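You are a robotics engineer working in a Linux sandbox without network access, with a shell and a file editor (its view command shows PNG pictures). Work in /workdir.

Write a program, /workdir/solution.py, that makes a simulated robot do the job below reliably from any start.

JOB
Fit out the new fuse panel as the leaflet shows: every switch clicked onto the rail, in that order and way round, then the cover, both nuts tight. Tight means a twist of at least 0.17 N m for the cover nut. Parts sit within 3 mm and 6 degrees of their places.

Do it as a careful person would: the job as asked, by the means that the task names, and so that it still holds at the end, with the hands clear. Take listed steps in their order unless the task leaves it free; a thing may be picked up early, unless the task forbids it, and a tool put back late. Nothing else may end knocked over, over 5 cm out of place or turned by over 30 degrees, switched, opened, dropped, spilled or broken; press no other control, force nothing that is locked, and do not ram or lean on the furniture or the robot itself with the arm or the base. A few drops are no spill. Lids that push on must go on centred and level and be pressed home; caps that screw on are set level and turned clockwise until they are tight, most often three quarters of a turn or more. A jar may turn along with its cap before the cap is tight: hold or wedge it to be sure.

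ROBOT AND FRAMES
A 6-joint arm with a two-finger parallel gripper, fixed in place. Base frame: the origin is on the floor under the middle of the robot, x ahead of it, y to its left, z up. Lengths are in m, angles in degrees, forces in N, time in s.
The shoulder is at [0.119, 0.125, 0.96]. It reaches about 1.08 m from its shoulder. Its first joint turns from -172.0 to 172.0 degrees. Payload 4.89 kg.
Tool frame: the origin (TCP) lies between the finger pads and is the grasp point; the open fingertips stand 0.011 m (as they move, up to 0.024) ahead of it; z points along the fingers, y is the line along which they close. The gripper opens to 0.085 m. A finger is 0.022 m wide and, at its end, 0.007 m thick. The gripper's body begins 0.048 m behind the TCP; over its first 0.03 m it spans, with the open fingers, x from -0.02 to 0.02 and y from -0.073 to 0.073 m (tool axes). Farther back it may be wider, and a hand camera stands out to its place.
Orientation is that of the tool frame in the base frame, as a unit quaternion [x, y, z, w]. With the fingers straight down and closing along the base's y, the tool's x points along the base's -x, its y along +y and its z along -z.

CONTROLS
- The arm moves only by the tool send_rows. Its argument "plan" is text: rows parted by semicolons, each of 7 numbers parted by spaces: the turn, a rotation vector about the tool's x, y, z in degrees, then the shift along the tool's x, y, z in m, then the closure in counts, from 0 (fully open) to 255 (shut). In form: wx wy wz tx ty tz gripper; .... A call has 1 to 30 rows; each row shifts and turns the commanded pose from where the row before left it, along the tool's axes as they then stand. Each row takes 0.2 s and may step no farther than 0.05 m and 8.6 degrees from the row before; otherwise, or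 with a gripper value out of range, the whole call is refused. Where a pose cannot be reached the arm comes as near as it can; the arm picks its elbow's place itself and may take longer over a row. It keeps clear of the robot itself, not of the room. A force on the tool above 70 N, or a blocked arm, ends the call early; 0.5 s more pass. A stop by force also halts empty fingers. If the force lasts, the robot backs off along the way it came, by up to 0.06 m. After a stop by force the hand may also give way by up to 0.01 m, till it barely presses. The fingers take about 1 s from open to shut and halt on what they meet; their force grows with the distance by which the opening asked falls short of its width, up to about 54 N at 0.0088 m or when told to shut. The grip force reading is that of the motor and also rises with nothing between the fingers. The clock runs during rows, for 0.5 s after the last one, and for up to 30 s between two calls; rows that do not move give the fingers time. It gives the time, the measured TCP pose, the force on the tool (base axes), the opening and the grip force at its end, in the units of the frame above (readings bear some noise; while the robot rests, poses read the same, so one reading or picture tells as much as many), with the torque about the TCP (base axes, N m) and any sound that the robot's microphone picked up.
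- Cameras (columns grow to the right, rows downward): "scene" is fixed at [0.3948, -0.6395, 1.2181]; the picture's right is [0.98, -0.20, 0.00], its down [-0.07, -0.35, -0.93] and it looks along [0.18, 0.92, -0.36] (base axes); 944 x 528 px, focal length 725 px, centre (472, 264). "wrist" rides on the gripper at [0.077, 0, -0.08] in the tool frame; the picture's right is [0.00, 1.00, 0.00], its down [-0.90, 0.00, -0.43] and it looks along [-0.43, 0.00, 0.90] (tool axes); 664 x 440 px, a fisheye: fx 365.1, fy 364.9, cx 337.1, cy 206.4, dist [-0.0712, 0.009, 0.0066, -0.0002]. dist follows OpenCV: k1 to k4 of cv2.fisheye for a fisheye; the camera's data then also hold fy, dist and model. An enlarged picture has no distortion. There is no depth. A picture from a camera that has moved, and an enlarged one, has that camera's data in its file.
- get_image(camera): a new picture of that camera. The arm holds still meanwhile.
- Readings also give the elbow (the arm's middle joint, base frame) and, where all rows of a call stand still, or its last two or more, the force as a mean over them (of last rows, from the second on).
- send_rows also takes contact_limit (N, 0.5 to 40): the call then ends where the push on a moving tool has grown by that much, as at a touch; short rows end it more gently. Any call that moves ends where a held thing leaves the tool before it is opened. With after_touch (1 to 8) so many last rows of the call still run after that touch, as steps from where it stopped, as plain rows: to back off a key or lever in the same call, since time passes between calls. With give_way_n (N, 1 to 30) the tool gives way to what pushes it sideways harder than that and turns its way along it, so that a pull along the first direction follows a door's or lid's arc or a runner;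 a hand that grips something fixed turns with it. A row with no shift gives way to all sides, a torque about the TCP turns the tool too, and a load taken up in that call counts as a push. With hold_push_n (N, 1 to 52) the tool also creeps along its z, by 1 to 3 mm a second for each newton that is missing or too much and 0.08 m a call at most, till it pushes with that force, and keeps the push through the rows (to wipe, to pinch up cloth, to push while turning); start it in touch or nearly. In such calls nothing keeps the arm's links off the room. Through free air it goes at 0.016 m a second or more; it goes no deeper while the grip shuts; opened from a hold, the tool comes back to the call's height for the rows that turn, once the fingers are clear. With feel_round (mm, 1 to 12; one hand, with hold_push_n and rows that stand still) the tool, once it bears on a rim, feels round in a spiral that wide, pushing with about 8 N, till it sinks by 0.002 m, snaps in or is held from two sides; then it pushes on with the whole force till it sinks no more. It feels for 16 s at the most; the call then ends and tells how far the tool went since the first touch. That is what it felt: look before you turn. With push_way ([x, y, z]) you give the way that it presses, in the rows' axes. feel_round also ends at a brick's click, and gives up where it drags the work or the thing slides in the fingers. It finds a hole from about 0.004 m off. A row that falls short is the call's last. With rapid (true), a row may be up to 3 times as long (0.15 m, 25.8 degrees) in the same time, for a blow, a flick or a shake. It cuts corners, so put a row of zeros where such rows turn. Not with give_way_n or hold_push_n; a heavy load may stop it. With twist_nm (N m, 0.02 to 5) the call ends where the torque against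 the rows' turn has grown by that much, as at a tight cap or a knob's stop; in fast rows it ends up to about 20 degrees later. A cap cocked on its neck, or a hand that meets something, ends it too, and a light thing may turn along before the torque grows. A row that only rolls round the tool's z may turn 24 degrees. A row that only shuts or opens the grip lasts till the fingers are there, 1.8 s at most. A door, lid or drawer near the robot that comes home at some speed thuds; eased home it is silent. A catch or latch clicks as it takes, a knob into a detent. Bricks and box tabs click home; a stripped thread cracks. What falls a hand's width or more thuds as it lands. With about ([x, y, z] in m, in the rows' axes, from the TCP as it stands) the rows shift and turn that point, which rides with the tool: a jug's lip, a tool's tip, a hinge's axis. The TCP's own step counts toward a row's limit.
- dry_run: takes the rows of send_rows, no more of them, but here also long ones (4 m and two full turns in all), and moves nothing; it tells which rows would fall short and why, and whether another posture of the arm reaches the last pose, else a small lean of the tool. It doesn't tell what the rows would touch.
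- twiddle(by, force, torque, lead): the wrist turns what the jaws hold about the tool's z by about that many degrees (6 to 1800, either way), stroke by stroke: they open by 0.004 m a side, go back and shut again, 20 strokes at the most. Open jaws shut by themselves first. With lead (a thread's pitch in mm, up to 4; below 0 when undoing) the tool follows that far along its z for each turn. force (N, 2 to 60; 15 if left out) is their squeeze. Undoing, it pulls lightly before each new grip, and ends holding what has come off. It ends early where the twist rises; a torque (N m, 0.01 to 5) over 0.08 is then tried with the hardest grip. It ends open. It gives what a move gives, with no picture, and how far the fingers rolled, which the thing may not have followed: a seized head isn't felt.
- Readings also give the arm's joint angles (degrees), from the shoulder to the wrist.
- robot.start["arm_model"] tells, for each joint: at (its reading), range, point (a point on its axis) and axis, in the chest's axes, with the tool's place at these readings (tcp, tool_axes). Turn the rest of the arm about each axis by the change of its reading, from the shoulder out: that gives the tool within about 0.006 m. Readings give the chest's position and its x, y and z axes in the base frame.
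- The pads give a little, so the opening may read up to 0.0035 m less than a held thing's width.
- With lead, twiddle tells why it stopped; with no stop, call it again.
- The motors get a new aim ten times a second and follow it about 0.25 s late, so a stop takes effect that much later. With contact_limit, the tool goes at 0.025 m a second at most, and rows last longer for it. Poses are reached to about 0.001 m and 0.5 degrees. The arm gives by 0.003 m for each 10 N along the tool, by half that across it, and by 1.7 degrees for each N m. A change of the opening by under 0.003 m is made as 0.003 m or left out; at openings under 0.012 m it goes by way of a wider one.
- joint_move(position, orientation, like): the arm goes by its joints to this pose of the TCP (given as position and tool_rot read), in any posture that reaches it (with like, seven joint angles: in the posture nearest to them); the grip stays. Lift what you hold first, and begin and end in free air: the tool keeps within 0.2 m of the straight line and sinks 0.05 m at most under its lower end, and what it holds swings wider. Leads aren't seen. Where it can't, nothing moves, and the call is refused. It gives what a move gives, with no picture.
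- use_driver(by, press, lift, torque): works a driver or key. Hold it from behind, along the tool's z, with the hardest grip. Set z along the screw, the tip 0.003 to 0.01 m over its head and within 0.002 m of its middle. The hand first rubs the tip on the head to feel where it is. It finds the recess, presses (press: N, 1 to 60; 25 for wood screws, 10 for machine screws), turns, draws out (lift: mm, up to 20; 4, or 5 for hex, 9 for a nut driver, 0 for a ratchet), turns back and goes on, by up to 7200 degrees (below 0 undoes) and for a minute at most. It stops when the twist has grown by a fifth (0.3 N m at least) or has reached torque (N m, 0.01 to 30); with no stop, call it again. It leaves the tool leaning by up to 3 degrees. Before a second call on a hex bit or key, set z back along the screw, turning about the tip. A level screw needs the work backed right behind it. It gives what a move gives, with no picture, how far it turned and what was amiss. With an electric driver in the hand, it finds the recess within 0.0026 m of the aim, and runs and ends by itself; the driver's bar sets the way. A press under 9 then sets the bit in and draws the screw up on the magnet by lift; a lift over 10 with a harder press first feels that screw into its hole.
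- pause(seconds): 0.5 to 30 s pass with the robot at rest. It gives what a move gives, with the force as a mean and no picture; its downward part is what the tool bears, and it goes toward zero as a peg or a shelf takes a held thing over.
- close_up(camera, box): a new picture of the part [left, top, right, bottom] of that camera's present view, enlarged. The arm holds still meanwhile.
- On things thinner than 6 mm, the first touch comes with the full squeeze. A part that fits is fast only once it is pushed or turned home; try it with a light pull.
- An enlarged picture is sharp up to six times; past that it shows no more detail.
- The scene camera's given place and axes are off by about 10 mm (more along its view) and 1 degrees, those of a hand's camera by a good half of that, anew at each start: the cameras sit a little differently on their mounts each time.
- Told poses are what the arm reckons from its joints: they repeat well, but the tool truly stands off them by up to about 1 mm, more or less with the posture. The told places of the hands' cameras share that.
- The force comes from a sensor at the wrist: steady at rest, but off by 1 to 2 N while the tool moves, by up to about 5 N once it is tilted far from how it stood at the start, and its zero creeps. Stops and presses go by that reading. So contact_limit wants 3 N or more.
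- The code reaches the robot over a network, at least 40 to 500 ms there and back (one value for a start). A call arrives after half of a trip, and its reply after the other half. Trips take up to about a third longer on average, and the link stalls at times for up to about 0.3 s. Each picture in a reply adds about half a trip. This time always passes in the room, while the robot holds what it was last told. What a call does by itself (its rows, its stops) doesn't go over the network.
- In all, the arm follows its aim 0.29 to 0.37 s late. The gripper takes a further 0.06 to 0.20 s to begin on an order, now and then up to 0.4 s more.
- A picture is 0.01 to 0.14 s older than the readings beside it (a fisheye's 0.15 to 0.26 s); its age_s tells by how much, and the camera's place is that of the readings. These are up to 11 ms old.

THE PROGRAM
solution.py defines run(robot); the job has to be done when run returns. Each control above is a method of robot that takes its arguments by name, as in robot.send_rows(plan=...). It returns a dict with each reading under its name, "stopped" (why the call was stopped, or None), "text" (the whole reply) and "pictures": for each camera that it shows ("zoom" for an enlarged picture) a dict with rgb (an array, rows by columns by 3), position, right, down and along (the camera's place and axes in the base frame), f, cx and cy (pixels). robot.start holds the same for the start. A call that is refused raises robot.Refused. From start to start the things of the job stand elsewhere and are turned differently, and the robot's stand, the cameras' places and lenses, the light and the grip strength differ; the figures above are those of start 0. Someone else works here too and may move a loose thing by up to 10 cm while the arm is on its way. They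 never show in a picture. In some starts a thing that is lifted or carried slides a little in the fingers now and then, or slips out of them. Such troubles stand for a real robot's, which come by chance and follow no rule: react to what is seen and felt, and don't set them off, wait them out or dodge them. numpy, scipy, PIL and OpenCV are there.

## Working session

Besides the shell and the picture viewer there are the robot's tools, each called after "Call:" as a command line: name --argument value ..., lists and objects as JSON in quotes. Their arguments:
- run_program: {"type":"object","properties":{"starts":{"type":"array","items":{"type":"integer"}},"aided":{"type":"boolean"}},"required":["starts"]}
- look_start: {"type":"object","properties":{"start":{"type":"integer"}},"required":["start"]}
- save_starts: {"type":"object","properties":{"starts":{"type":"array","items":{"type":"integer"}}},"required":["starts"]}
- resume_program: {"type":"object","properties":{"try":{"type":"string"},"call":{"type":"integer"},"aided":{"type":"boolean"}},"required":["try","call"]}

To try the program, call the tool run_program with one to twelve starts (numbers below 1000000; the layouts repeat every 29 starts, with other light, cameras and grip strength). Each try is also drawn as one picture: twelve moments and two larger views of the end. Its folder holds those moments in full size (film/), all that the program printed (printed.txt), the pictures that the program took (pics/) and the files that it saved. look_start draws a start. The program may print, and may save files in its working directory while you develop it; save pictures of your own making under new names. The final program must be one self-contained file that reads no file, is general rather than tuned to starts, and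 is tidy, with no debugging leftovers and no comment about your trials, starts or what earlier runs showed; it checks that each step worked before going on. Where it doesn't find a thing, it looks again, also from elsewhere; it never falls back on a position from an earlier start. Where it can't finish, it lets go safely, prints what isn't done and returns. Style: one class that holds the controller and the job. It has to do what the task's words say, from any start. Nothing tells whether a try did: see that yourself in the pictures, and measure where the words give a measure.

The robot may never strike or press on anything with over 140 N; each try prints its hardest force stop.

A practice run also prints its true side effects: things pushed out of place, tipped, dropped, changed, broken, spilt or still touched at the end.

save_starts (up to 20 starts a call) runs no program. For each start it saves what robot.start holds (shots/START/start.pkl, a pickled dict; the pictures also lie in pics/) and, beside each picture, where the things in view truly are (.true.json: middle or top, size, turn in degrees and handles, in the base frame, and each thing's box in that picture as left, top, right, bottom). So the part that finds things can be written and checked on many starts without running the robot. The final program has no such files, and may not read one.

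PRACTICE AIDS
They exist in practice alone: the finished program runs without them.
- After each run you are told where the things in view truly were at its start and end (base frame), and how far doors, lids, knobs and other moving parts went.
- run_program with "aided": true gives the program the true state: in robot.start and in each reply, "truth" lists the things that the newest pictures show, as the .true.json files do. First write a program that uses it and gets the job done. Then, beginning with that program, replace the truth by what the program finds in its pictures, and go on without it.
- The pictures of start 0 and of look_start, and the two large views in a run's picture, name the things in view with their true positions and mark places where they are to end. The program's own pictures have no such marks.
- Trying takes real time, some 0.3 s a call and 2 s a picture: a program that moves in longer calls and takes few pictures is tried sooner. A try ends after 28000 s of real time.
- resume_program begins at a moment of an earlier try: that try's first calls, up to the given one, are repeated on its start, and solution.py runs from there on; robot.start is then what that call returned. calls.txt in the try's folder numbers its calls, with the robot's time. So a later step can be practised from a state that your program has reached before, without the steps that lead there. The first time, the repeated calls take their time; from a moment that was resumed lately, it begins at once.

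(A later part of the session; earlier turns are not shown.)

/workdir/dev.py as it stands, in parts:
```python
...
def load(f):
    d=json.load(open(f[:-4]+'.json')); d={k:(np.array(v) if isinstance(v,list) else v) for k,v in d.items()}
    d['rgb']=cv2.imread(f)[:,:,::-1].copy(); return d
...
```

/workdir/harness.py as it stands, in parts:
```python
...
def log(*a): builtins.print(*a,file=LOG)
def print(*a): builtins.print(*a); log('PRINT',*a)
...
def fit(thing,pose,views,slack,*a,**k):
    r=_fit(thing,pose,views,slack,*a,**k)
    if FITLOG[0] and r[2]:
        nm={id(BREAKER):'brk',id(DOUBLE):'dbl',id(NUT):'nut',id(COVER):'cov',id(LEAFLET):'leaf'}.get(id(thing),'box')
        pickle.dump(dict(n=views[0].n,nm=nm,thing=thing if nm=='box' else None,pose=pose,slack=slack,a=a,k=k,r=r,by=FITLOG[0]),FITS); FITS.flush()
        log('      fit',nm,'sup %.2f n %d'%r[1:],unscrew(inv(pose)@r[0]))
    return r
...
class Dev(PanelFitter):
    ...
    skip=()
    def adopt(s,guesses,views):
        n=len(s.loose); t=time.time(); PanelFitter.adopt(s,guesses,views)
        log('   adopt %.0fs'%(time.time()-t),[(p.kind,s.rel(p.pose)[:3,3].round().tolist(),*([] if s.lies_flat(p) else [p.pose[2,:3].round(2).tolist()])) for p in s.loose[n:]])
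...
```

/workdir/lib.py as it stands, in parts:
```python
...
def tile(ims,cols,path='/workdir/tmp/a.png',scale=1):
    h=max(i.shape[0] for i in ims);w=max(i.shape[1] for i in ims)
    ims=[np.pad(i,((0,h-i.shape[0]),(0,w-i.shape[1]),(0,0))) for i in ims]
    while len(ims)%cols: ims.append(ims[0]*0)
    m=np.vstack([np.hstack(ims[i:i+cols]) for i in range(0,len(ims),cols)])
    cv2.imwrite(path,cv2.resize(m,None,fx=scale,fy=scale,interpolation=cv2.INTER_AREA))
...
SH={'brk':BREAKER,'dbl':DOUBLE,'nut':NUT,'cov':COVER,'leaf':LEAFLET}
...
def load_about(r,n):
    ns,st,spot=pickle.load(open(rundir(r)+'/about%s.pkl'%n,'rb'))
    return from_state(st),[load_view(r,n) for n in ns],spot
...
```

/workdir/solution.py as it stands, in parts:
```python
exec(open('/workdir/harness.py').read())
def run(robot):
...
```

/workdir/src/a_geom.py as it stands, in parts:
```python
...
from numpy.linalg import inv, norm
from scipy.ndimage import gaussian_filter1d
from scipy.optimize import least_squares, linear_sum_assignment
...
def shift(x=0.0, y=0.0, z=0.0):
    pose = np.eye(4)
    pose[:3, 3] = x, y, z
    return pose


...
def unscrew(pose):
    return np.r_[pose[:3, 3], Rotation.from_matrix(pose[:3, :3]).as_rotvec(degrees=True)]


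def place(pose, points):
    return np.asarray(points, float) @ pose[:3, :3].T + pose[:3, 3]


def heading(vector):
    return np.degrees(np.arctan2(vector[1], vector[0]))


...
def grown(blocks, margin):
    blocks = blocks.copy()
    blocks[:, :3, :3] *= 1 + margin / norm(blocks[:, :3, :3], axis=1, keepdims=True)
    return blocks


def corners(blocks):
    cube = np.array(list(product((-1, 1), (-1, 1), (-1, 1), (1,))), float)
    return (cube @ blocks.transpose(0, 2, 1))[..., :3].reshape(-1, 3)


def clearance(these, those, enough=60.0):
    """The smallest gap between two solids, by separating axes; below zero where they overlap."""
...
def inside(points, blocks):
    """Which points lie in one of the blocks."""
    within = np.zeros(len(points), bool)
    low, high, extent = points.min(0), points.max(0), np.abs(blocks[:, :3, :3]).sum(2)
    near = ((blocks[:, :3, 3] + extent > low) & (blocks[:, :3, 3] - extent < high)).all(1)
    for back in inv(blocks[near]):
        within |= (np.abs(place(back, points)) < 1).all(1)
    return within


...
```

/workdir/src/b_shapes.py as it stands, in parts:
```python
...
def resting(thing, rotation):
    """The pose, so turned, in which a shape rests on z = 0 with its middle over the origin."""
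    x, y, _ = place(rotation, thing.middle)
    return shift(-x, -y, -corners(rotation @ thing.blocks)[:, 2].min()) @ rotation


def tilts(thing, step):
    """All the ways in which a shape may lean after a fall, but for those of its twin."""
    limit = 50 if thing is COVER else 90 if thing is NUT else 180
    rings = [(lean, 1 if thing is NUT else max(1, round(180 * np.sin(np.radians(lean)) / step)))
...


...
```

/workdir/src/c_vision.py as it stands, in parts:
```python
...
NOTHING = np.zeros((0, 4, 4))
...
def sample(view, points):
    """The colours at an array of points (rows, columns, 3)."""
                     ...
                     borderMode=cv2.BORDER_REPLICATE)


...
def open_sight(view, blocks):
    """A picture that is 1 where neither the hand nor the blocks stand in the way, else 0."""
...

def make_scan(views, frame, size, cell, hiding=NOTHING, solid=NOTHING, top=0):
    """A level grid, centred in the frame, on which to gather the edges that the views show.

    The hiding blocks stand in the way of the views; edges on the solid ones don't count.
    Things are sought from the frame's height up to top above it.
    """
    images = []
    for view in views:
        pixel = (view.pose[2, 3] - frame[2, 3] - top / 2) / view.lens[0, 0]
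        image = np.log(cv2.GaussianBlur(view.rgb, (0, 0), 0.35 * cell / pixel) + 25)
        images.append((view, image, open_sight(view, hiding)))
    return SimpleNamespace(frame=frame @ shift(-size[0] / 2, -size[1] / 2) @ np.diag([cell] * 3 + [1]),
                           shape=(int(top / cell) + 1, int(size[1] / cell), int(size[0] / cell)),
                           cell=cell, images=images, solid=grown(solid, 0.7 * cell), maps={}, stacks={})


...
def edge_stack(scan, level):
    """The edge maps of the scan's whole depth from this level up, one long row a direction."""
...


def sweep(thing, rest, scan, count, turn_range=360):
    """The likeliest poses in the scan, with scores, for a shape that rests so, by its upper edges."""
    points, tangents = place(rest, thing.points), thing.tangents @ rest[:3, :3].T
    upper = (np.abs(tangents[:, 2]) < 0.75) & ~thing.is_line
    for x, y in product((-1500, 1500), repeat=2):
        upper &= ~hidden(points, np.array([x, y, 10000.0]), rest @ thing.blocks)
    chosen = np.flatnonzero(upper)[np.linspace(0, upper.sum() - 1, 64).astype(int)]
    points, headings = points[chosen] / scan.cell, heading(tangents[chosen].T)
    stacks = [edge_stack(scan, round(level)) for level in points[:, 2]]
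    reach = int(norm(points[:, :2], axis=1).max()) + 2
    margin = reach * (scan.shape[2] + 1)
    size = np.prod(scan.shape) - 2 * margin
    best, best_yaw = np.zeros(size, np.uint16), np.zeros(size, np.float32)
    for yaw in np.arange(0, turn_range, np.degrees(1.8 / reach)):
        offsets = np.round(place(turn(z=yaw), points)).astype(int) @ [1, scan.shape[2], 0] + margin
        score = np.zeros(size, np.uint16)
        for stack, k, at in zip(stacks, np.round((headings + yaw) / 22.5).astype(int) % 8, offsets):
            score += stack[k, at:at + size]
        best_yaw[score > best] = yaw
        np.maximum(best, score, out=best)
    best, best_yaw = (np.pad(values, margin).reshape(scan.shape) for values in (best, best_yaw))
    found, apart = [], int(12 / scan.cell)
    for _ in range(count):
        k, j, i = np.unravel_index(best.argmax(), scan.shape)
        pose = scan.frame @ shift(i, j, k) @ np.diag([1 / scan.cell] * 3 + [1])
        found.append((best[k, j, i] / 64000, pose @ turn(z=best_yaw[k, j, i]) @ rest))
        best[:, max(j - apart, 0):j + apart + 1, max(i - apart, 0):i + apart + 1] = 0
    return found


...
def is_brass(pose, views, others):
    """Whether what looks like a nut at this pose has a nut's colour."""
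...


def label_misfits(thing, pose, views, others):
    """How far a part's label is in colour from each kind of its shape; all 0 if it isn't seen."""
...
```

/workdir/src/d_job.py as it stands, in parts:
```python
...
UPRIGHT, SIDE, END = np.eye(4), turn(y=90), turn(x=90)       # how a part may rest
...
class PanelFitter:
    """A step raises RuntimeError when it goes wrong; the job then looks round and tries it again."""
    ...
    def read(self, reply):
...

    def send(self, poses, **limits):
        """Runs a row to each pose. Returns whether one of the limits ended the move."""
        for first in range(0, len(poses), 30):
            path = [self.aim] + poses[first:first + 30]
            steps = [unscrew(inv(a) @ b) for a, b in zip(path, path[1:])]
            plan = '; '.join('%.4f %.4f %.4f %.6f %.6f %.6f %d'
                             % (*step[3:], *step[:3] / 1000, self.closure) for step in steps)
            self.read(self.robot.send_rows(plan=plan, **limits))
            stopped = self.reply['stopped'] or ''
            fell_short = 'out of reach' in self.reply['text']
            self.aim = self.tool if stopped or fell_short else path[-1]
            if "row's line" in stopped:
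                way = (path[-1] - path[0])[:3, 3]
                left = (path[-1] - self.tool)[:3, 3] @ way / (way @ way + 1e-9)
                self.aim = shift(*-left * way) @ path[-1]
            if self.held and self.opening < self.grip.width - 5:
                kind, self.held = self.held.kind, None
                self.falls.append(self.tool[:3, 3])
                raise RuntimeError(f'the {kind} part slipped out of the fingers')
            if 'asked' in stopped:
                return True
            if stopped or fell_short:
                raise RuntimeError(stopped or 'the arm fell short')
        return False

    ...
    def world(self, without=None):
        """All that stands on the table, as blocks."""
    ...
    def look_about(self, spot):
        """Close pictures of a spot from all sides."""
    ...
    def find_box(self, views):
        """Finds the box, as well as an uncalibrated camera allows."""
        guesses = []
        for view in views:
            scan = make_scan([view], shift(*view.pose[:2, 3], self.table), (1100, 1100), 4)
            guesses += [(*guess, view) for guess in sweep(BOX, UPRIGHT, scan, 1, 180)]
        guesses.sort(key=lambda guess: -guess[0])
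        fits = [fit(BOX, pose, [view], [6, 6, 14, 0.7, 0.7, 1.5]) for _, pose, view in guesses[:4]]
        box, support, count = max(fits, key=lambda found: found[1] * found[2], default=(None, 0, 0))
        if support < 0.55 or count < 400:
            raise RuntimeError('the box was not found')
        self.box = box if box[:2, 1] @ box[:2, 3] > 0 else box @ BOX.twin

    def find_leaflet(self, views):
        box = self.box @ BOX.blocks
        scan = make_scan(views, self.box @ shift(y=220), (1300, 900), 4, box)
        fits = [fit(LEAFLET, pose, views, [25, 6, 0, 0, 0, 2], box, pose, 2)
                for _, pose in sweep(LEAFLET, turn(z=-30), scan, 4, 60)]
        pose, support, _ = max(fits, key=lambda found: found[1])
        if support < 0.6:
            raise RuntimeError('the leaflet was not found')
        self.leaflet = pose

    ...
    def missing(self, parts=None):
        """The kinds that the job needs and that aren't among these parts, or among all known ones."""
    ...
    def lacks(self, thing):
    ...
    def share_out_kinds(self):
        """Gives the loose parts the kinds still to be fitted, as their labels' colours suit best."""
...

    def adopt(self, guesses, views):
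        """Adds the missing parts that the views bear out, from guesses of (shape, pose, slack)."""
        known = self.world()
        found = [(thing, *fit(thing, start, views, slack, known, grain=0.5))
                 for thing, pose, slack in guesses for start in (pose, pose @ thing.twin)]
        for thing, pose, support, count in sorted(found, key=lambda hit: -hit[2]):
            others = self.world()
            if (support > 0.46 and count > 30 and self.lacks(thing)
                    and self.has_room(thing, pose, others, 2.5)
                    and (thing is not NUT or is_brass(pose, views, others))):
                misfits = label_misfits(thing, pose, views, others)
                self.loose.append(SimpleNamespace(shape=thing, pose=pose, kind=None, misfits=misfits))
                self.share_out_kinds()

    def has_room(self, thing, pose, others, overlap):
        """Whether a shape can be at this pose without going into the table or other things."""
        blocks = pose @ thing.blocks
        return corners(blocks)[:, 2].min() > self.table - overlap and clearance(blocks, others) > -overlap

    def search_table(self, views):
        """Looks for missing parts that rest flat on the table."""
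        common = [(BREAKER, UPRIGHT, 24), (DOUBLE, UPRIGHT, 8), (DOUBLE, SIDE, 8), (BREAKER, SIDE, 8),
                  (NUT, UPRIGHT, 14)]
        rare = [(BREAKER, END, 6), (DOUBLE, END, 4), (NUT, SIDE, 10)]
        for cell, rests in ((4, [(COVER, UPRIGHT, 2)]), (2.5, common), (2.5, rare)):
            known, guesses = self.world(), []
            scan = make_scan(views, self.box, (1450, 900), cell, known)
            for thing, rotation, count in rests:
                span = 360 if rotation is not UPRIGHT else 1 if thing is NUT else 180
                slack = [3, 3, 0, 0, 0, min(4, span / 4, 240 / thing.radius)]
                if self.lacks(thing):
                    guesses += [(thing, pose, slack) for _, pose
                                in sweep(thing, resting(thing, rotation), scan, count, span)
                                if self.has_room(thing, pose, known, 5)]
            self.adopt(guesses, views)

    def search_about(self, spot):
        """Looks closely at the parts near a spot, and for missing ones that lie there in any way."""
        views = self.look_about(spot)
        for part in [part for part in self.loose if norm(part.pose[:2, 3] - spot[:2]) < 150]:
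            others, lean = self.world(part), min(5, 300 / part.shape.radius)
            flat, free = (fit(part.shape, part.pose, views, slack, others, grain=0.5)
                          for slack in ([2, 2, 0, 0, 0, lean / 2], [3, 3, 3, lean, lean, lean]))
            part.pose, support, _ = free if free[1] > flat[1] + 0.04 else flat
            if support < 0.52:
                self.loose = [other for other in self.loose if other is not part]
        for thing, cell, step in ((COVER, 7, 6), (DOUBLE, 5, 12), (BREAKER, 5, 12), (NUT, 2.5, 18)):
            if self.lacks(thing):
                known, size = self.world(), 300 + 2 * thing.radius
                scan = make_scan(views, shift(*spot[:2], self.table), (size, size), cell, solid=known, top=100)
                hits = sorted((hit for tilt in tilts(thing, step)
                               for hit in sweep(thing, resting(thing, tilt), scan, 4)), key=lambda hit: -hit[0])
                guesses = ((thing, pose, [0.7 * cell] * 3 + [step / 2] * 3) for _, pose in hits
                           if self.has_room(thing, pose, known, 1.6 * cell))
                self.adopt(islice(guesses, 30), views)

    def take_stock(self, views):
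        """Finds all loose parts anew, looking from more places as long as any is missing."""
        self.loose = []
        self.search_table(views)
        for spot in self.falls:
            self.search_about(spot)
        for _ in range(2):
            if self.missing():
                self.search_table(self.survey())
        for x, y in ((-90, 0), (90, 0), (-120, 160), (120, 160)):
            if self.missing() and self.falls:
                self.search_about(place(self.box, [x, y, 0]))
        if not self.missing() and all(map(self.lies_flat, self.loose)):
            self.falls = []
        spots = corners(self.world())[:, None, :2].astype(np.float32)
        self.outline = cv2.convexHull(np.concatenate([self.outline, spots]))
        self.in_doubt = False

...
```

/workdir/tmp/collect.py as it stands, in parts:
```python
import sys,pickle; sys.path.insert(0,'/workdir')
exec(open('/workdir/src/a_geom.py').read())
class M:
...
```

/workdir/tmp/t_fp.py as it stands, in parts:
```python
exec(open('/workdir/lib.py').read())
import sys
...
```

```bash
cd /workdir && cat > tmp/t_stray.py <<'EOF'
exec(open('/workdir/lib.py').read())
import sys
from multiprocessing import Pool
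def job(a):
    r,n,thing,off=a; thing=SH[thing]
    s,views,spot=load_about(r,n); spot=np.array(spot,float)+s.box[:3,:3]@np.r_[off,0]
    s.loose=[p for p in s.loose if abs((inv(s.box)@p.pose)[0,3])<560 and (inv(s.box)@p.pose)[1,3]>-280]
    cell,step={id(COVER):(7,6),id(NUT):(2.5,18)}.get(id(thing),(5,12))
    t=time.time(); known,size=s.world(),300+2*thing.radius
    scan=make_scan(views,shift(*spot[:2],s.table),(size,size),cell,solid=known,top=100)
    hits=sorted((hit for tilt in tilts(thing,step) for hit in sweep(thing,resting(thing,tilt),scan,4)),key=lambda h:-h[0])
    t1=time.time()-t; out=[]
    for sc,pose in islice((h for h in hits if s.has_room(thing,h[1],known,1.6*cell)),30):
        f=max((fit(thing,st,views,[0.7*cell]*3+[step/2]*3,known,grain=.5) for st in (pose,pose@thing.twin)),key=lambda f:f[1])
        out.append('%.2f>%.2f/%d%s'%(sc,f[1],f[2],str(place(inv(s.box)@f[0],thing.middle).round().astype(int).tolist()).replace(' ','') if f[1]>.45 else ''))
    return '%s %s sweep %.0fs total %.0fs\n'%(r,n,t1,time.time()-t)+' '.join(out)
with Pool(2) as P:
    for o in P.map(job,eval(sys.argv[1])): print(o)
EOF
OMP_NUM_THREADS=1 python3 tmp/t_stray.py "[('30_10',100,'dbl',(73,-49)),('30_11',118,'dbl',(0,0)),('30_8',255,'brk',(0,0)),('30_8',120,'dbl',(0,0)),('30_11',154,'dbl',(0,0)),('30_10',154,'dbl',(0,0))]"
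```

```text
30_10 100 sweep 5s total 17s
0.57>0.19/865 0.56>0.61/1725[118,-176,51] 0.56>0.13/660 0.56>0.14/706 0.55>0.19/886 0.55>0.18/945 0.55>0.17/748 0.55>0.13/764 0.55>0.50/1666[116,-176,52] 0.55>0.16/928 0.55>0.20/1602 0.55>0.15/613 0.54>0.13/918 0.54>0.17/740 0.54>0.25/833 0.54>0.18/939 0.54>0.21/1472 0.54>0.16/997 0.54>0.13/634 0.54>0.22/1397 0.54>0.20/1546 0.54>0.17/589 0.53>0.15/815 0.53>0.18/836 0.53>0.15/916 0.53>0.21/998 0.53>0.18/871 0.53>0.18/1517 0.53>0.16/780 0.53>0.18/698
30_11 118 sweep 6s total 18s
0.64>0.34/920 0.63>0.32/1100 0.63>0.31/1076 0.63>0.33/911 0.63>0.31/1242 0.62>0.33/639 0.62>0.40/1044 0.61>0.28/973 0.60>0.26/894 0.60>0.24/1397 0.60>0.30/710 0.60>0.31/949 0.60>0.40/951 0.59>0.24/950 0.59>0.26/901 0.59>0.28/825 0.58>0.25/840 0.58>0.29/751 0.58>0.30/778 0.58>0.21/1113 0.57>0.32/772 0.57>0.24/1065 0.57>0.32/819 0.57>0.30/916 0.57>0.28/1099 0.57>0.29/820 0.57>0.34/788 0.57>0.23/1140 0.57>0.82/1576[148,108,25] 0.57>0.35/733
30_8 255 sweep 5s total 16s
0.75>0.33/1199 0.75>0.34/1238 0.75>0.32/1161 0.74>0.36/1282 0.73>0.29/1130 0.73>0.40/1288 0.73>0.37/1271 0.73>0.41/1288 0.73>0.28/1131 0.72>0.29/1125 0.72>0.36/1291 0.71>0.32/1155 0.69>0.27/671 0.69>0.25/715 0.69>0.22/736 0.69>0.34/1208 0.69>0.15/725 0.69>0.33/1207 0.69>0.33/1198 0.69>0.27/667 0.69>0.33/1212 0.68>0.33/1212 0.68>0.33/1209 0.68>0.31/979 0.68>0.31/986 0.68>0.23/679 0.67>0.29/1105 0.67>0.31/1009 0.67>0.28/1177 0.67>0.28/1068
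30_8 120 sweep 6s total 20s
0.62>0.30/1036 0.62>0.29/1053 0.62>0.28/1081 0.62>0.30/1039 0.62>0.29/1094 0.61>0.19/1058 0.61>0.25/1460 0.60>0.17/1070 0.59>0.18/1164 0.59>0.31/1516 0.59>0.21/1080 0.59>0.25/1720 0.58>0.19/1123 0.58>0.23/1865 0.58>0.22/970 0.58>0.22/1077 0.58>0.18/1121 0.57>0.27/1647 0.57>0.25/932 0.57>0.24/1161 0.57>0.18/1509 0.57>0.55/1807[30,40,54] 0.57>0.18/1415 0.57>0.19/1110 0.57>0.18/1399 0.57>0.28/1692 0.57>0.17/1158 0.56>0.27/1517 0.56>0.30/800 0.56>0.20/813
30_11 154 sweep 6s total 17s
0.63>0.37/1005 0.63>0.32/995 0.63>0.37/995 0.63>0.30/1235 0.62>0.40/1034 0.62>0.32/879 0.62>0.25/909 0.62>0.31/948 0.61>0.27/719 0.61>0.28/1112 0.61>0.23/912 0.60>0.37/1317 0.60>0.29/768 0.60>0.30/716 0.59>0.23/1021 0.59>0.30/797 0.59>0.33/758 0.59>0.24/854 0.58>0.35/797 0.58>0.29/807 0.58>0.28/1284 0.58>0.24/926 0.58>0.24/1059 0.58>0.25/1137 0.58>0.36/735 0.57>0.32/851 0.57>0.26/797 0.57>0.26/986 0.57>0.37/843 0.57>0.25/860
30_10 154 sweep 5s total 18s
0.57>0.23/1349 0.57>0.23/1367 0.56>0.24/1470 0.56>0.18/1047 0.56>0.25/1415 0.56>0.20/929 0.56>0.25/1501 0.56>0.19/1283 0.56>0.15/1261 0.56>0.22/844 0.56>0.19/945 0.56>0.21/881 0.56>0.23/801 0.56>0.20/847 0.56>0.23/776 0.56>0.21/761 0.56>0.14/842 0.56>0.21/840 0.56>0.14/928 0.56>0.20/1297 0.55>0.25/857 0.55>0.22/849 0.55>0.19/1267 0.55>0.17/1124 0.55>0.26/833 0.55>0.22/627 0.55>0.20/911 0.55>0.27/727 0.55>0.21/976 0.55>0.23/912
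```

```bash
cd /workdir && cat > tmp/t_vol.py <<'EOF'
exec(open('/workdir/lib.py').read())
import sys
from multiprocessing import Pool
def fine_volume(views,frame,size,fine,nlev,hiding,solid,floor=0.02):
    scan=make_scan(views,frame,size,fine,hiding,top=100); out=[]
    shape=scan.shape[1:]
    for level in range(nlev):
        fr=scan.frame@shift(z=level)
        total,seen=np.zeros((8,*shape),np.float32),np.full(shape,0.25,np.float32)
        for view,*layers in scan.images:
            plane=view.lens@(inv(view.pose)@fr)[:3,[0,1,3]]
            image,clear=(cv2.warpPerspective(layer,plane,shape[::-1],flags=cv2.INTER_LINEAR|cv2.WARP_INVERSE_MAP) for layer in layers)
            dx,dy=cv2.Scharr(image,-1,1,0)/16,cv2.Scharr(image,-1,0,1)/16
            cos,sin,power=(cv2.transform(a*b,np.ones((1,3))/3) for a,b in ((dx+dy,dx-dy),(2*dx,dy),(np.hypot(dx,dy),)*2))
            for k in range(8):
                along=cos*np.float32(np.cos(k*np.pi/4))+sin*np.float32(np.sin(k*np.pi/4))
                total[k]+=np.maximum(-2*along-power,0)/(power+floor)*clear
            seen+=clear
        cells=np.indices((1,*shape)).reshape(3,-1)[::-1].T
        total*=~inside(place(fr,cells),grown(solid,2)).reshape(shape)
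        out.append((255*total/np.maximum(seen,4)).astype('u1'))
    return np.array(out)
def job(a):
    r,n,thing,off=a; thing=SH[thing]
    s,views,spot=load_about(r,n); spot=np.array(spot,float)+s.box[:3,:3]@np.r_[off,0]
    s.loose=[p for p in s.loose if abs((inv(s.box)@p.pose)[0,3])<560 and (inv(s.box)@p.pose)[1,3]>-280]
    t=time.time(); V=fine_volume(views,shift(*spot[:2],s.table),(400,400),1.25,100,NOTHING,s.world(),0.005); print(time.time()-t)
    m=V.max((0,1)); h=V.max(1).argmax(0)
    im=cv2.cvtColor(np.dstack([(h*1.5).astype('u1'),np.full_like(m,255),(np.clip(m/255*1.2,0,1)**2*255).astype('u1')]),cv2.COLOR_HSV2BGR)
    return im[::-1]
if __name__=='__main__':
  with Pool(2) as P: tile(P.map(job,eval(sys.argv[1])),2,scale=1.7)
EOF
OMP_NUM_THREADS=1 python3 tmp/t_vol.py "[('30_10',100,'dbl',(73,-49)),('30_11',118,'dbl',(0,0)),('30_8',255,'brk',(0,0)),('30_8',120,'dbl',(0,0))]"
```

```text
7.282443284988403
7.033326864242554
7.166860342025757
7.336037874221802
```

View /workdir/tmp/a.png

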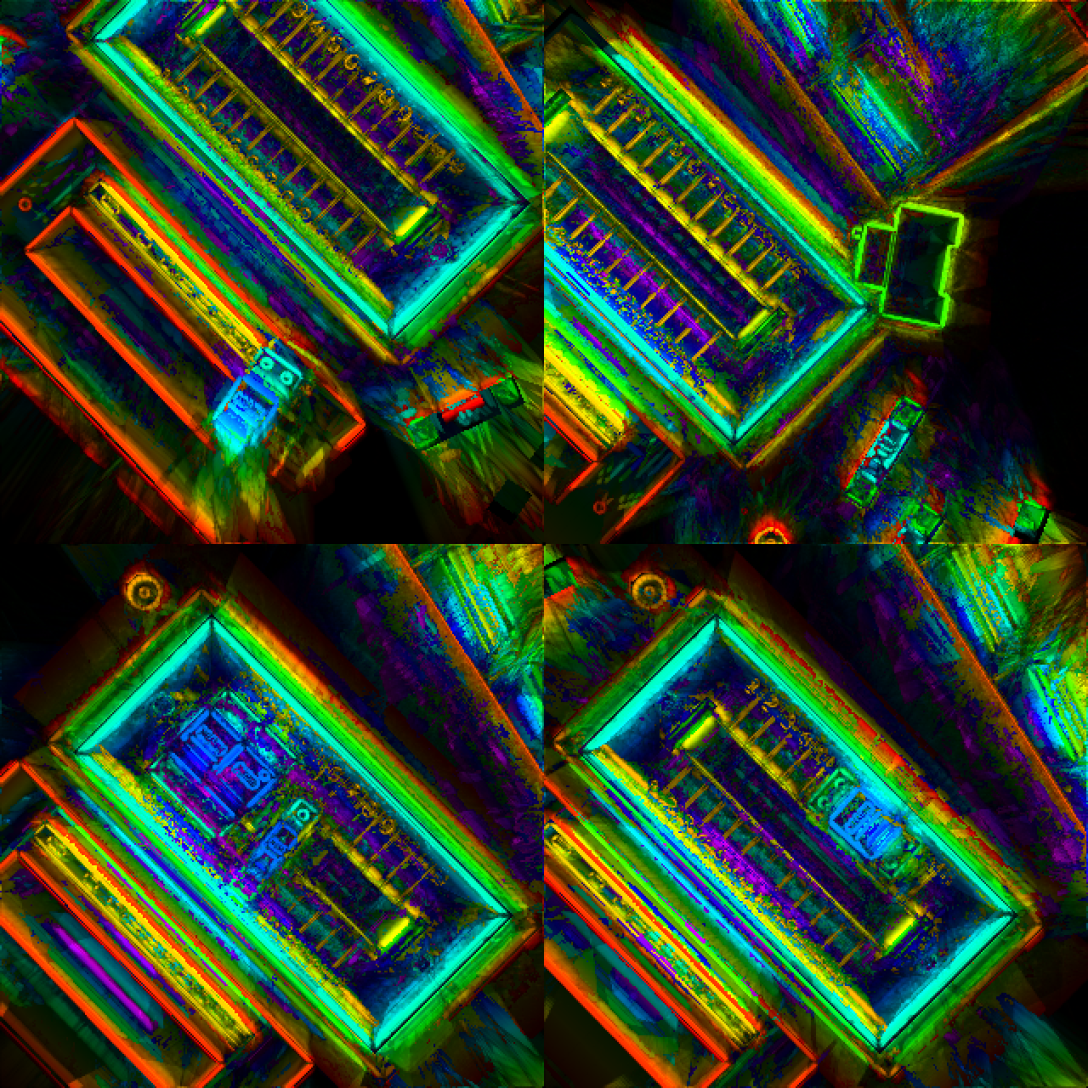

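```bash
cd /workdir && cat > tmp/cloud.py <<'EOF'
def edge_cloud(views, heights):
    """Points on the edges that the views agree on, between these heights, and the edges' headings."""
    soft = [SimpleNamespace(**{**vars(view), 'rgb': np.log(cv2.GaussianBlur(view.rgb, (0, 0), 1.2) + 25)})
            for view in views]
    cloud = []
    for view in soft:
        dx, dy = (cv2.Scharr(view.rgb, -1, *order) for order in ((1, 0), (0, 1)))
        edges = cv2.Canny(np.int16(1000 * dx), np.int16(1000 * dy), 250, 500, L2gradient=True)
        v, u = (index[::3] for index in np.nonzero(edges * open_sight(view, NOTHING)))
        channel = np.hypot(dx[v, u], dy[v, u]).argmax(1)
        normal = np.c_[dx[v, u, channel], dy[v, u, channel], 0 * u]
        normal /= norm(normal, axis=1, keepdims=True)
        pixels = np.c_[u, v, u * 0 + 1][:, None] + np.arange(-6, 7, 2)[:, None] * normal[:, None]
        eye, back = view.pose[:3, 3], view.pose[:3, :3] @ inv(view.lens)
        rays = pixels @ back.T
        rays = np.float32(rays / rays[..., 2:])

        def profiles(other, height):
            colours = sample(other, eye + rays * (height - eye[2]))
            return (colours - colours.mean(1, keepdims=True)).reshape(len(u), -1)

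        own = profiles(view, 0)
        scores = np.zeros((len(heights), len(u)))
        for (k, height), other in product(enumerate(heights), soft):
            if other is not view:
                seen = profiles(other, height)
                scores[k] += np.maximum(2 * (own * seen).sum(1) / (own ** 2 + seen ** 2).sum(1), 0) ** 4
        points = eye + rays[:, 3] * (heights[scores.argmax(0)] - eye[2])[:, None]
        along = np.cross(np.cross(rays[:, 3], np.cross(normal, [0, 0, 1]) @ back.T), [0, 0, 1])
        cloud.append(np.c_[points, heading(along.T), scores.max(0)])
    return np.concatenate(cloud)
EOF
cat > tmp/t_cloud.py <<'EOF'
exec(open('/workdir/lib.py').read()); exec(open('/workdir/tmp/cloud.py').read())
import sys
from multiprocessing import Pool
def job(a):
    r,n,thing,off=a; thing=SH[thing]
    s,views,spot=load_about(r,n); spot=np.array(spot,float)+s.box[:3,:3]@np.r_[off,0]
    s.loose=[p for p in s.loose if abs((inv(s.box)@p.pose)[0,3])<560 and (inv(s.box)@p.pose)[1,3]>-280]
    t=time.time(); C=edge_cloud(views,s.table+np.arange(-3,150,1.5)); print(time.time()-t,len(C),np.percentile(C[:,4],[10,50,90]))
    pickle.dump(C,open('/workdir/tmp/cloud_%s_%s.pkl'%(r,n),'wb'))
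    C=C[(C[:,4]>2)&(C[:,2]>s.table+2)&~inside(C[:,:3],grown(s.world(),2.5))]; print(len(C))
    im=np.zeros((400,400,3),'u1')
    for x,y,z,h,sc in C[np.argsort(C[:,4])]:
        i,j=int(x-spot[0]+200),int(200-y+spot[1])
        if 0<=i<400 and 0<=j<400: im[j,i]=(z-s.table)*1.1,255,min(255,sc*60)
    return cv2.cvtColor(im,cv2.COLOR_HSV2BGR)
if __name__=='__main__':
  with Pool(2) as P: tile([cv2.resize(i,None,fx=1.4,fy=1.4,interpolation=0) for i in P.map(job,eval(sys.argv[1]))],2)
EOF
OMP_NUM_THREADS=1 python3 tmp/t_cloud.py "[('30_10',100,'dbl',(73,-49)),('30_11',118,'dbl',(0,0)),('30_8',255,'brk',(0,0)),('30_8',120,'dbl',(0,0))]"
```

```text
28.391075372695923 69454 [1.08 3.02 5.24]
12259
26.447357892990112 64876 [1.28 2.87 4.83]
11894
30.983150720596313 75165 [1.19 2.79 4.82]
11891
26.835088968276978 66439 [1.39 2.99 5.21]
14545
```

View /workdir/tmp/a.png

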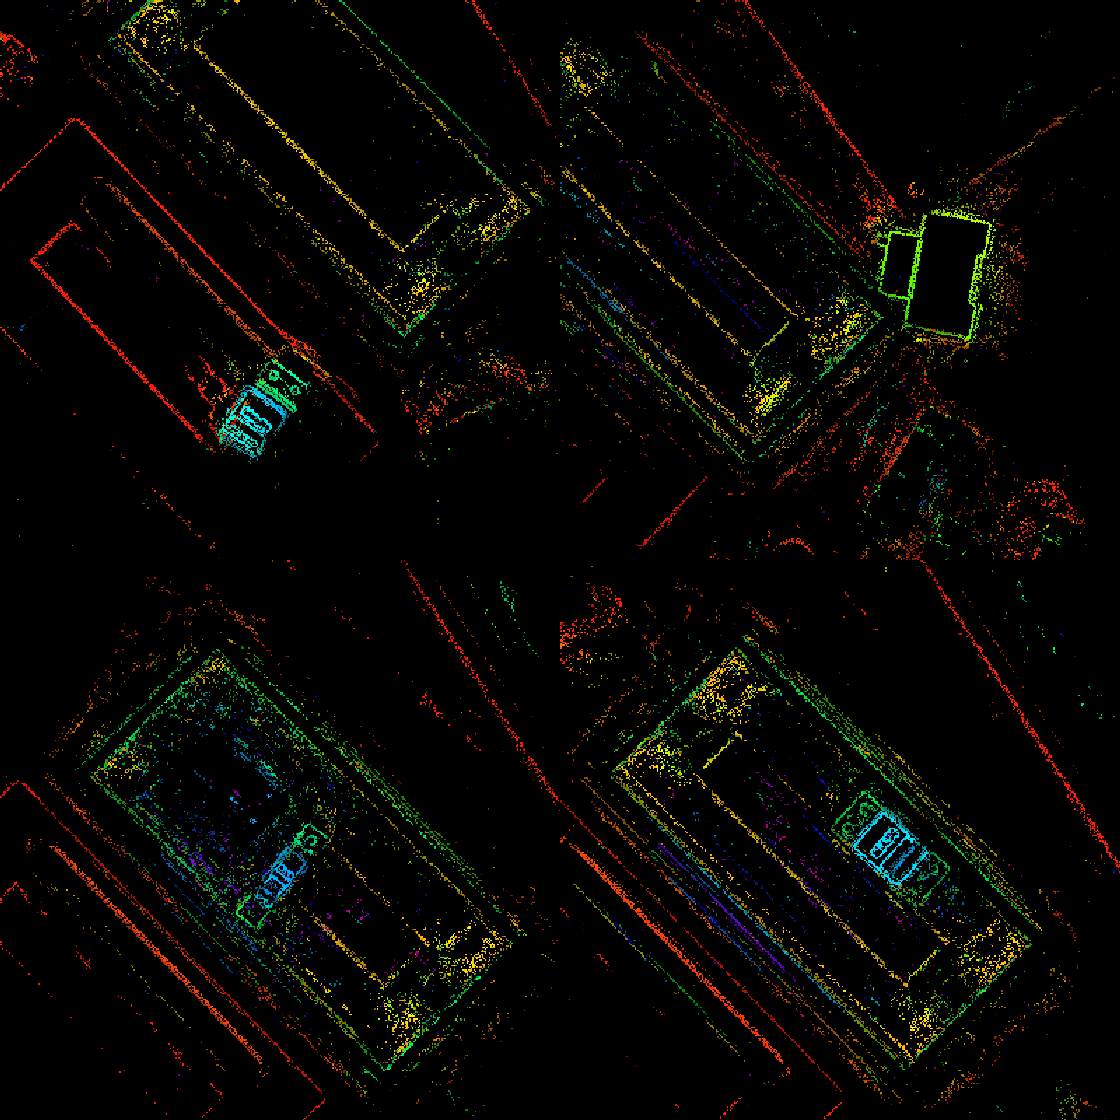

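```bash
cd /workdir && cat > tmp/t_stray2.py <<'EOF'
exec(open('/workdir/lib.py').read()); exec(open('/workdir/tmp/cloud.py').read())
import sys
from scipy.ndimage import gaussian_filter
from multiprocessing import Pool
def cloud_scan(C,frame,size,cell,top,sig,half):
    scan=make_scan([],frame,size,cell,top=top)
    nz=scan.shape[0]+int(110/cell); 
    idx=np.c_[(C[:,3]/22.5+.5)%8,place(inv(scan.frame),C[:,:3])[:,::-1]+.5]
    H=np.histogramdd(idx,[np.arange(n+1) for n in (8,nz,*scan.shape[1:])])[0]
    H=gaussian_filter(H,(0.6,sig,sig,sig),mode=('wrap','constant','constant','constant'))
    H=(1000*H/(H+half)).astype('u2')
    scan.maps={l:H[:,l].reshape(8,-1) for l in range(nz)}
    return scan
def job(a):
    r,n,thing,off,truth=a; thing=SH[thing]
    s,views,spot=load_about(r,n); spot=np.array(spot,float)+s.box[:3,:3]@np.r_[off,0]
    s.loose=[p for p in s.loose if abs((inv(s.box)@p.pose)[0,3])<560 and (inv(s.box)@p.pose)[1,3]>-280]
    cell,step={id(COVER):(7,6),id(NUT):(2.5,18)}.get(id(thing),(5,12))
    known,size=s.world(),300+2*thing.radius
    C0=pickle.load(open('/workdir/tmp/cloud_%s_%s.pkl'%(r,n),'rb')); text=''
    for thr,m,sig,half in ((2,3.5,.7,.3),(2,3.5,.7,1),(3,3.5,.7,.3),(2,3.5,.5,.6)):
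        C=C0[(C0[:,4]>thr)&(C0[:,2]>s.table+m)&~inside(C0[:,:3],grown(known,m))]
        scan=cloud_scan(C,shift(*spot[:2],s.table),(size,size),cell,100,sig,half)
        hits=sorted((hit for tilt in tilts(thing,step) for hit in sweep(thing,resting(thing,tilt),scan,2)),key=lambda h:-h[0])
        out=[]
        for sc,pose in islice((h for h in hits if s.has_room(thing,h[1],known,1.6*cell)),10):
            f=max((fit(thing,st,views,[0.7*cell]*3+[step/2]*3,known,grain=.5) for st in (pose,pose@thing.twin)),key=lambda f:f[1])
            out.append('%.2f(%d)>%.2f'%(sc,norm(place(inv(s.box)@pose,thing.middle)-truth),f[1]))
        text+='%s %s %s '%(r,n,(thr,m,sig,half))+' '.join(out)+'\n'
    return text
with Pool(2) as P:
    for o in P.map(job,eval(sys.argv[1])): print(o)
EOF
OMP_NUM_THREADS=1 python3 tmp/t_stray2.py "[('30_10',100,'dbl',(73,-49),(118,-176,51)),('30_11',118,'dbl',(0,0),(148,108,25)),('30_8',255,'brk',(0,0),(-1,-17,59)),('30_8',120,'dbl',(0,0),(30,40,54))]"
```

```text
30_10 100 (2, 3.5, 0.7, 0.3) 0.63(3)>0.61 0.57(2)>0.61 0.55(7)>0.50 0.50(11)>0.29 0.48(15)>0.27 0.47(12)>0.29 0.47(8)>0.32 0.44(10)>0.48 0.44(5)>0.61 0.43(5)>0.28
30_10 100 (2, 3.5, 0.7, 1) 0.43(3)>0.61 0.38(2)>0.61 0.38(7)>0.50 0.33(14)>0.23 0.33(10)>0.19 0.32(12)>0.29 0.31(5)>0.28 0.30(12)>0.21 0.30(4)>0.61 0.29(6)>0.29
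30_10 100 (3, 3.5, 0.7, 0.3) 0.53(3)>0.61 0.49(2)>0.61 0.47(7)>0.50 0.44(15)>0.27 0.43(12)>0.29 0.40(10)>0.19 0.39(5)>0.61 0.38(10)>0.48 0.38(11)>0.29 0.38(13)>0.29
30_10 100 (2, 3.5, 0.5, 0.6) 0.50(3)>0.61 0.46(2)>0.61 0.43(7)>0.50 0.36(10)>0.19 0.36(4)>0.61 0.36(14)>0.23 0.34(27)>0.24 0.34(5)>0.28 0.34(12)>0.29 0.33(12)>0.21

30_11 118 (2, 3.5, 0.7, 0.3) 0.73(1)>0.82 0.63(5)>0.82 0.59(6)>0.82 0.56(7)>0.82 0.53(26)>0.45 0.48(27)>0.45 0.47(30)>0.45 0.46(5)>0.82 0.44(9)>0.48 0.44(11)>0.73
30_11 118 (2, 3.5, 0.7, 1) 0.50(1)>0.82 0.42(5)>0.82 0.38(6)>0.82 0.35(4)>0.82 0.35(26)>0.45 0.31(9)>0.48 0.31(27)>0.45 0.29(11)>0.73 0.29(5)>0.82 0.26(7)>0.82
30_11 118 (3, 3.5, 0.7, 0.3) 0.70(1)>0.82 0.60(5)>0.82 0.53(6)>0.82 0.50(26)>0.45 0.49(7)>0.82 0.44(30)>0.45 0.44(5)>0.82 0.42(27)>0.45 0.42(11)>0.73 0.40(9)>0.48
30_11 118 (2, 3.5, 0.5, 0.6) 0.58(1)>0.82 0.46(5)>0.82 0.42(6)>0.82 0.40(2)>0.82 0.37(25)>0.45 0.36(9)>0.48 0.33(11)>0.73 0.32(27)>0.45 0.31(5)>0.82 0.30(8)>0.81

30_8 255 (2, 3.5, 0.7, 0.3) 0.69(3)>0.57 0.69(3)>0.57 0.66(6)>0.57 0.52(12)>0.29 0.51(10)>0.32 0.50(5)>0.53 0.49(27)>0.30 0.49(20)>0.26 0.49(19)>0.27 0.48(12)>0.30
30_8 255 (2, 3.5, 0.7, 1) 0.47(3)>0.57 0.46(3)>0.57 0.44(6)>0.57 0.35(20)>0.26 0.35(16)>0.29 0.35(27)>0.30 0.35(25)>0.29 0.34(3)>0.32 0.33(5)>0.53 0.32(9)>0.28
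30_8 255 (3, 3.5, 0.7, 0.3) 0.57(3)>0.57 0.53(3)>0.57 0.51(6)>0.57 0.42(20)>0.26 0.42(21)>0.29 0.41(27)>0.30 0.40(9)>0.29 0.38(10)>0.32 0.38(16)>0.31 0.38(5)>0.53
30_8 255 (2, 3.5, 0.5, 0.6) 0.55(4)>0.57 0.55(3)>0.57 0.51(6)>0.57 0.41(20)>0.26 0.41(27)>0.30 0.40(5)>0.53 0.40(4)>0.29 0.39(25)>0.29 0.37(12)>0.32 0.37(5)>0.26

30_8 120 (2, 3.5, 0.7, 0.3) 0.73(1)>0.55 0.54(23)>0.32 0.54(23)>0.31 0.54(3)>0.51 0.53(23)>0.27 0.52(22)>0.31 0.51(13)>0.33 0.51(14)>0.34 0.47(12)>0.30 0.46(31)>0.24
30_8 120 (2, 3.5, 0.7, 1) 0.52(1)>0.55 0.40(23)>0.27 0.40(23)>0.31 0.39(22)>0.31 0.39(23)>0.32 0.38(5)>0.35 0.37(19)>0.27 0.34(6)>0.51 0.34(31)>0.24 0.33(35)>0.28
30_8 120 (3, 3.5, 0.7, 0.3) 0.59(1)>0.55 0.50(22)>0.31 0.50(23)>0.32 0.49(23)>0.27 0.49(27)>0.32 0.47(13)>0.33 0.46(14)>0.34 0.42(35)>0.28 0.42(31)>0.24 0.39(28)>0.29
30_8 120 (2, 3.5, 0.5, 0.6) 0.63(1)>0.55 0.44(27)>0.32 0.43(23)>0.27 0.43(27)>0.31 0.42(22)>0.31 0.42(5)>0.35 0.41(19)>0.27 0.40(6)>0.51 0.36(35)>0.28 0.35(31)>0.24
```

```bash
cd /workdir && python3 - <<'EOF'
p='/workdir/src/c_vision.py'; s=open(p).read()
a=s.index("def make_scan("); b=s.index("def sweep(")
new='''def make_scan(frame, size, cell, top=0):
    """A level grid, centred in the frame, on which to seek things that rest up to top above it.

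    Its edges(level) are to tell, from 0 to 1000, how clear an edge there is in each of eight
    directions and each cell, over the grid's whole depth from that level up.
    """
    corner = frame @ shift(-size[0] / 2, -size[1] / 2)
    return SimpleNamespace(frame=corner @ np.diag([cell, cell, cell, 1]), cell=cell, edges=None,
                           shape=(int(top / cell) + 1, int(size[1] / cell), int(size[0] / cell)))


def view_scan(views, frame, size, cell, hiding=NOTHING):
    """A scan of the edges that the views show, where the hiding blocks aren't in their way."""
    scan, layers = make_scan(frame, size, cell), []
    for view in views:
        pixel = (view.pose[2, 3] - frame[2, 3]) / view.lens[0, 0]
        image = np.log(cv2.GaussianBlur(view.rgb, (0, 0), 0.35 * cell / pixel) + 25)
        layers.append((image, open_sight(view, hiding)))

    @cache
    def edges(level):
        total, seen = np.zeros((8, *scan.shape[1:]), np.float32), 0.25
        for view, pair in zip(views, layers):
            plane = view.lens @ (inv(view.pose) @ scan.frame @ shift(z=level))[:3, [0, 1, 3]]
            image, clear = (cv2.warpPerspective(layer, plane, scan.shape[:0:-1], flags=cv2.INTER_LINEAR
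                                                | cv2.WARP_INVERSE_MAP) for layer in pair)
            dx, dy = cv2.Scharr(image, -1, 1, 0) / 16, cv2.Scharr(image, -1, 0, 1) / 16
            cos, sin, power = (cv2.transform(a * b, np.ones((1, 3)) / 3) for a, b in
                               ((dx + dy, dx - dy), (2 * dx, dy), (np.hypot(dx, dy),) * 2))
            for k, angle in enumerate(np.arange(8, dtype=np.float32) * np.pi / 4):
                along = cos * np.cos(angle) + sin * np.sin(angle)
                total[k] += np.maximum(-2 * along - power, 0) / (power + 0.02) * clear
            seen = seen + clear
        cross = cv2.getStructuringElement(cv2.MORPH_CROSS, (3, 3))
        return np.array([cv2.dilate(layer, cross).ravel() for layer in 1000 * total / seen], np.uint16)

    scan.edges = edges
    return scan


def edge_cloud(views, heights):
    """Rows of x, y, z and heading for the edge points, at these heights, that the views agree on."""
    soft = [SimpleNamespace(**{**vars(view), 'rgb': np.log(cv2.GaussianBlur(view.rgb, (0, 0), 1.2) + 25)})
            for view in views]
    cloud = [np.zeros((0, 4))]
    for view in soft:
        dx, dy = (cv2.Scharr(view.rgb, -1, *order) for order in ((1, 0), (0, 1)))
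        edges = cv2.Canny(np.int16(1000 * dx), np.int16(1000 * dy), 300, 600, L2gradient=True)
        v, u = (index[::4][:30000] for index in np.nonzero(edges * open_sight(view, NOTHING)))
        if not len(u):
            continue
        channel = np.hypot(dx[v, u], dy[v, u]).argmax(1)
        across = np.c_[dx[v, u, channel], dy[v, u, channel], np.zeros(len(u))]
        across /= norm(across, axis=1, keepdims=True)
        eye, back = view.pose[:3, 3], view.pose[:3, :3] @ inv(view.lens)
        rays = (np.c_[u, v, np.ones(len(u))][:, None] + np.arange(-6, 7, 2)[:, None] * across[:, None]) @ back.T
        rays /= rays[..., 2:]

        def profiles(other, height):
            colours = sample(other, eye + rays * (height - eye[2]))
            return (colours - colours.mean(1, keepdims=True)).reshape(len(u), -1)

        own, votes = profiles(view, 0), np.zeros((len(heights), len(u)))
        for (k, height), other in product(enumerate(heights), soft):
            if other is not view:
                seen = profiles(other, height)
                votes[k] += np.maximum(2 * (own * seen).sum(1) / (own ** 2 + seen ** 2).sum(1), 0) ** 4
        points = eye + rays[:, 3] * (heights[votes.argmax(0)] - eye[2])[:, None]
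        along = np.cross(np.cross(rays[:, 3], np.cross(across, [0, 0, 1]) @ back.T), [0, 0, 1])
        cloud.append(np.c_[points, heading(along.T)][votes.max(0) > (len(views) - 1) / 3])
    return np.concatenate(cloud)


def cloud_scan(cloud, frame, size, cell, top):
    """A scan of the edges in a cloud of edge points."""
    scan = make_scan(frame, size, cell, top)
    cells = np.c_[(cloud[:, 3] / 22.5 + 0.5) % 8, place(inv(scan.frame), cloud[:, :3])[:, ::-1] + 0.5]
    bins = [np.arange(count + 1) for count in (8, scan.shape[0] + int(260 / cell), *scan.shape[1:])]
    density = gaussian_filter(np.histogramdd(cells, bins)[0].astype(np.float32), (0.6, 0.7, 0.7, 0.7),
                              mode=('wrap', 'constant', 'constant', 'constant'))
    maps = np.uint16(1000 * density / (density + 0.045 * cell))
    scan.edges = lambda level: maps[:, level:level + scan.shape[0]].reshape(8, -1)
    return scan


'''
s=s[:a]+new+s[b:]
s=s.replace("stacks = [edge_stack(scan, round(level)) for level in points[:, 2]]","stacks = [scan.edges(max(round(level), 0)) for level in points[:, 2]]")
open(p,'w').write(s)
p='/workdir/src/a_geom.py'; s=open(p).read()
s=s.replace("from scipy.ndimage import gaussian_filter1d","from scipy.ndimage import gaussian_filter, gaussian_filter1d")
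open(p,'w').write(s)

p='/workdir/src/d_job.py'; s=open(p).read()
def rep(a,b):
    global s
    assert s.count(a)==1,a
    s=s.replace(a,b)
rep("scan = make_scan([view], shift","scan = view_scan([view], shift")
rep("scan = make_scan(views, self.box @ shift(y=220)","scan = view_scan(views, self.box @ shift(y=220)")
a=s.index("    def adopt("); b=s.index("    def take_stock(")
s=s[:a]+'''    def has_room(self, thing, pose, others, overlap):
        """Whether a shape can be at this pose without going into the table or other things."""
        blocks = pose @ thing.blocks
        return corners(blocks)[:, 2].min() > self.table - overlap and clearance(blocks, others) > -overlap

    def adopt(self, guesses, views, least):
        """Adds the missing parts that the views bear out, from guesses of (shape, pose, slack)."""
        known = self.world()
        found = [(thing, *fit(thing, start, views, slack, known, grain=0.5))
                 for thing, pose, slack in guesses for start in (pose, pose @ thing.twin)]
        for thing, pose, support, count in sorted(found, key=lambda hit: -hit[2]):
            others = self.world()
            if (support > least and count > 30 and self.lacks(thing)
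                    and self.has_room(thing, pose, others, 2.5)
                    and (thing is not NUT or is_brass(pose, views, others))):
                misfits = label_misfits(thing, pose, views, others)
                self.loose.append(SimpleNamespace(shape=thing, pose=pose, kind=None, misfits=misfits))
                self.share_out_kinds()

    def search_table(self, views):
        """Looks for missing parts that rest flat on the table."""
        small = [(BREAKER, UPRIGHT, 24), (BREAKER, SIDE, 8), (DOUBLE, UPRIGHT, 8), (DOUBLE, SIDE, 8),
                 (NUT, UPRIGHT, 14), (NUT, SIDE, 6)]
        for cell, rests in ((4, [(COVER, UPRIGHT, 2)]), (2.5, small)):
            known, guesses = self.world(), []
            scan = view_scan(views, self.box, (1450, 900), cell, known)
            for thing, rotation, count in rests:
                span = 360 if rotation is SIDE else 1 if thing is NUT else 180
                slack = [3, 3, 0, 0, 0, min(4, span / 4, 240 / thing.radius)]
                if self.lacks(thing):
                    guesses += [(thing, pose, slack) for _, pose
                                in sweep(thing, resting(thing, rotation), scan, count, span)
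                                if self.has_room(thing, pose, known, 5)]
            self.adopt(guesses, views, 0.54)

    def search_about(self, spot):
        """Looks closely at the parts near a spot, and for missing ones that lie there in any way."""
        views = self.look_about(spot)
        for part in [part for part in self.loose if norm(part.pose[:2, 3] - spot[:2]) < 130]:
            others, lean = self.world(part), min(5, 300 / part.shape.radius)
            flat, free = (fit(part.shape, part.pose, views, slack, others, grain=0.5)
                          for slack in ([2, 2, 0, 0, 0, lean / 2], [3, 3, 3, lean, lean, lean]))
            part.pose, support, count = free if free[1] > flat[1] + 0.04 else flat
            if support < 0.5 and count > 30:
                self.loose = [other for other in self.loose if other is not part]
        if not self.missing():
            return
        known, guesses = self.world(), []
        cloud = edge_cloud(views, self.table + np.arange(-4, 175, 2))
        cloud = cloud[(cloud[:, 2] > self.table + 3.5) & ~inside(cloud[:, :3], grown(known, 3.5))]
        for thing, cell, step in ((COVER, 7, 6), (DOUBLE, 5, 12), (BREAKER, 5, 12), (NUT, 3, 18)):
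            if self.lacks(thing):
                size = 340 + 2 * thing.radius
                scan = cloud_scan(cloud, shift(*spot[:2], self.table), (size, size), cell, 100)
                hits = [hit for tilt in tilts(thing, step) for hit in sweep(thing, resting(thing, tilt), scan, 3)]
                poses = (pose for _, pose in sorted(hits, key=lambda hit: -hit[0])
                         if self.has_room(thing, pose, known, 1.6 * cell))
                guesses += [(thing, pose, [0.7 * cell] * 3 + [step / 2] * 3) for pose in islice(poses, 16)]
        self.adopt(guesses, views, 0.46)

'''+s[b:]
rep('''                kind, self.held = self.held.kind, None
                self.falls.append(self.tool[:3, 3])
''','''                row = np.argmin([norm(unscrew(inv(pose) @ self.tool)) for pose in path])
                self.falls.append(place(path[max(row - 1, 0)] @ self.in_hand, self.held.shape.middle))
                kind, self.held = self.held.kind, None
''')
rep("for x, y in ((-90, 0), (90, 0), (-120, 160), (120, 160)):","for x, y in product((-130, 130), (-100, 100)):")
open(p,'w').write(s)
p='/workdir/src/a_geom.py'; s=open(p).read()
rep('''    low, high, extent = points.min(0), points.max(0), np.abs(blocks[:, :3, :3]).sum(2)
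    near = ((blocks[:, :3, 3] + extent > low) & (blocks[:, :3, 3] - extent < high)).all(1)
    for back in inv(blocks[near]):''','''    for back in inv(blocks):''')
open(p,'w').write(s)
p='/workdir/harness.py'; s=open(p).read()
rep("def adopt(s,guesses,views):\n        n=len(s.loose); t=time.time(); PanelFitter.adopt(s,guesses,views)","def adopt(s,guesses,views,least):\n        n=len(s.loose); t=time.time(); PanelFitter.adopt(s,guesses,views,least)")
open(p,'w').write(s)
EOF
cat > tmp/t_about.py <<'EOF'
exec(open('/workdir/lib.py').read())
import sys
from multiprocessing import Pool
def job(a):
    r,n=a[:2]
    s,views,spot=load_about(r,n); spot=np.array(spot,float)+s.box[:3,:3]@np.r_[a[2] if len(a)>2 else (0,0),0]
    s.loose=[p for p in s.loose if abs((inv(s.box)@p.pose)[0,3])<560 and (inv(s.box)@p.pose)[1,3]>-280]
    s.look_about=lambda spot:views; before=list(s.loose); t=time.time(); m=s.missing()
    s.search_about(spot)
    pickle.dump({k:v for k,v in vars(s).items() if k!='look_about'},open('/workdir/tmp/found_%s_%s.pkl'%(r,n),'wb'))
    return r,n,'%.0fs'%(time.time()-t),m,s.missing(),[(p.kind,place(inv(s.box)@p.pose,p.shape.middle).round(),p.pose[2,:3]) for p in s.loose if not any(p is q for q in before)]
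with Pool(2) as P:
    for o in P.map(job,eval(sys.argv[1])): print(*o)
EOF
OMP_NUM_THREADS=1 python3 tmp/t_about.py "[('30_10',100,(0,0)),('30_11',118),('30_8',255),('30_8',120),('30_11',154),('29_6',551)]"
```

```text
30_10 100 31s ['red'] [] [('red', array([ 118., -176.,   51.]), array([0.08, 0.31, 0.95]))]
30_11 118 32s ['red'] [] [('red', array([148., 108.,  25.]), array([-0.99,  0.12,  0.09]))]
30_8 255 29s ['grey'] [] [('grey', array([ -2., -17.,  59.]), array([0.01, 0.12, 0.99]))]
30_8 120 30s ['red'] [] [('red', array([30., 40., 54.]), array([0.01, 0.  , 1.  ]))]
30_11 154 33s ['red'] [] [('red', array([148., 108.,  26.]), array([-0.99,  0.12,  0.09]))]
29_6 551 13s ['nut'] [] [('nut', array([282., -39.,   7.]), array([-0.01, -0.02,  1.  ]))]
```

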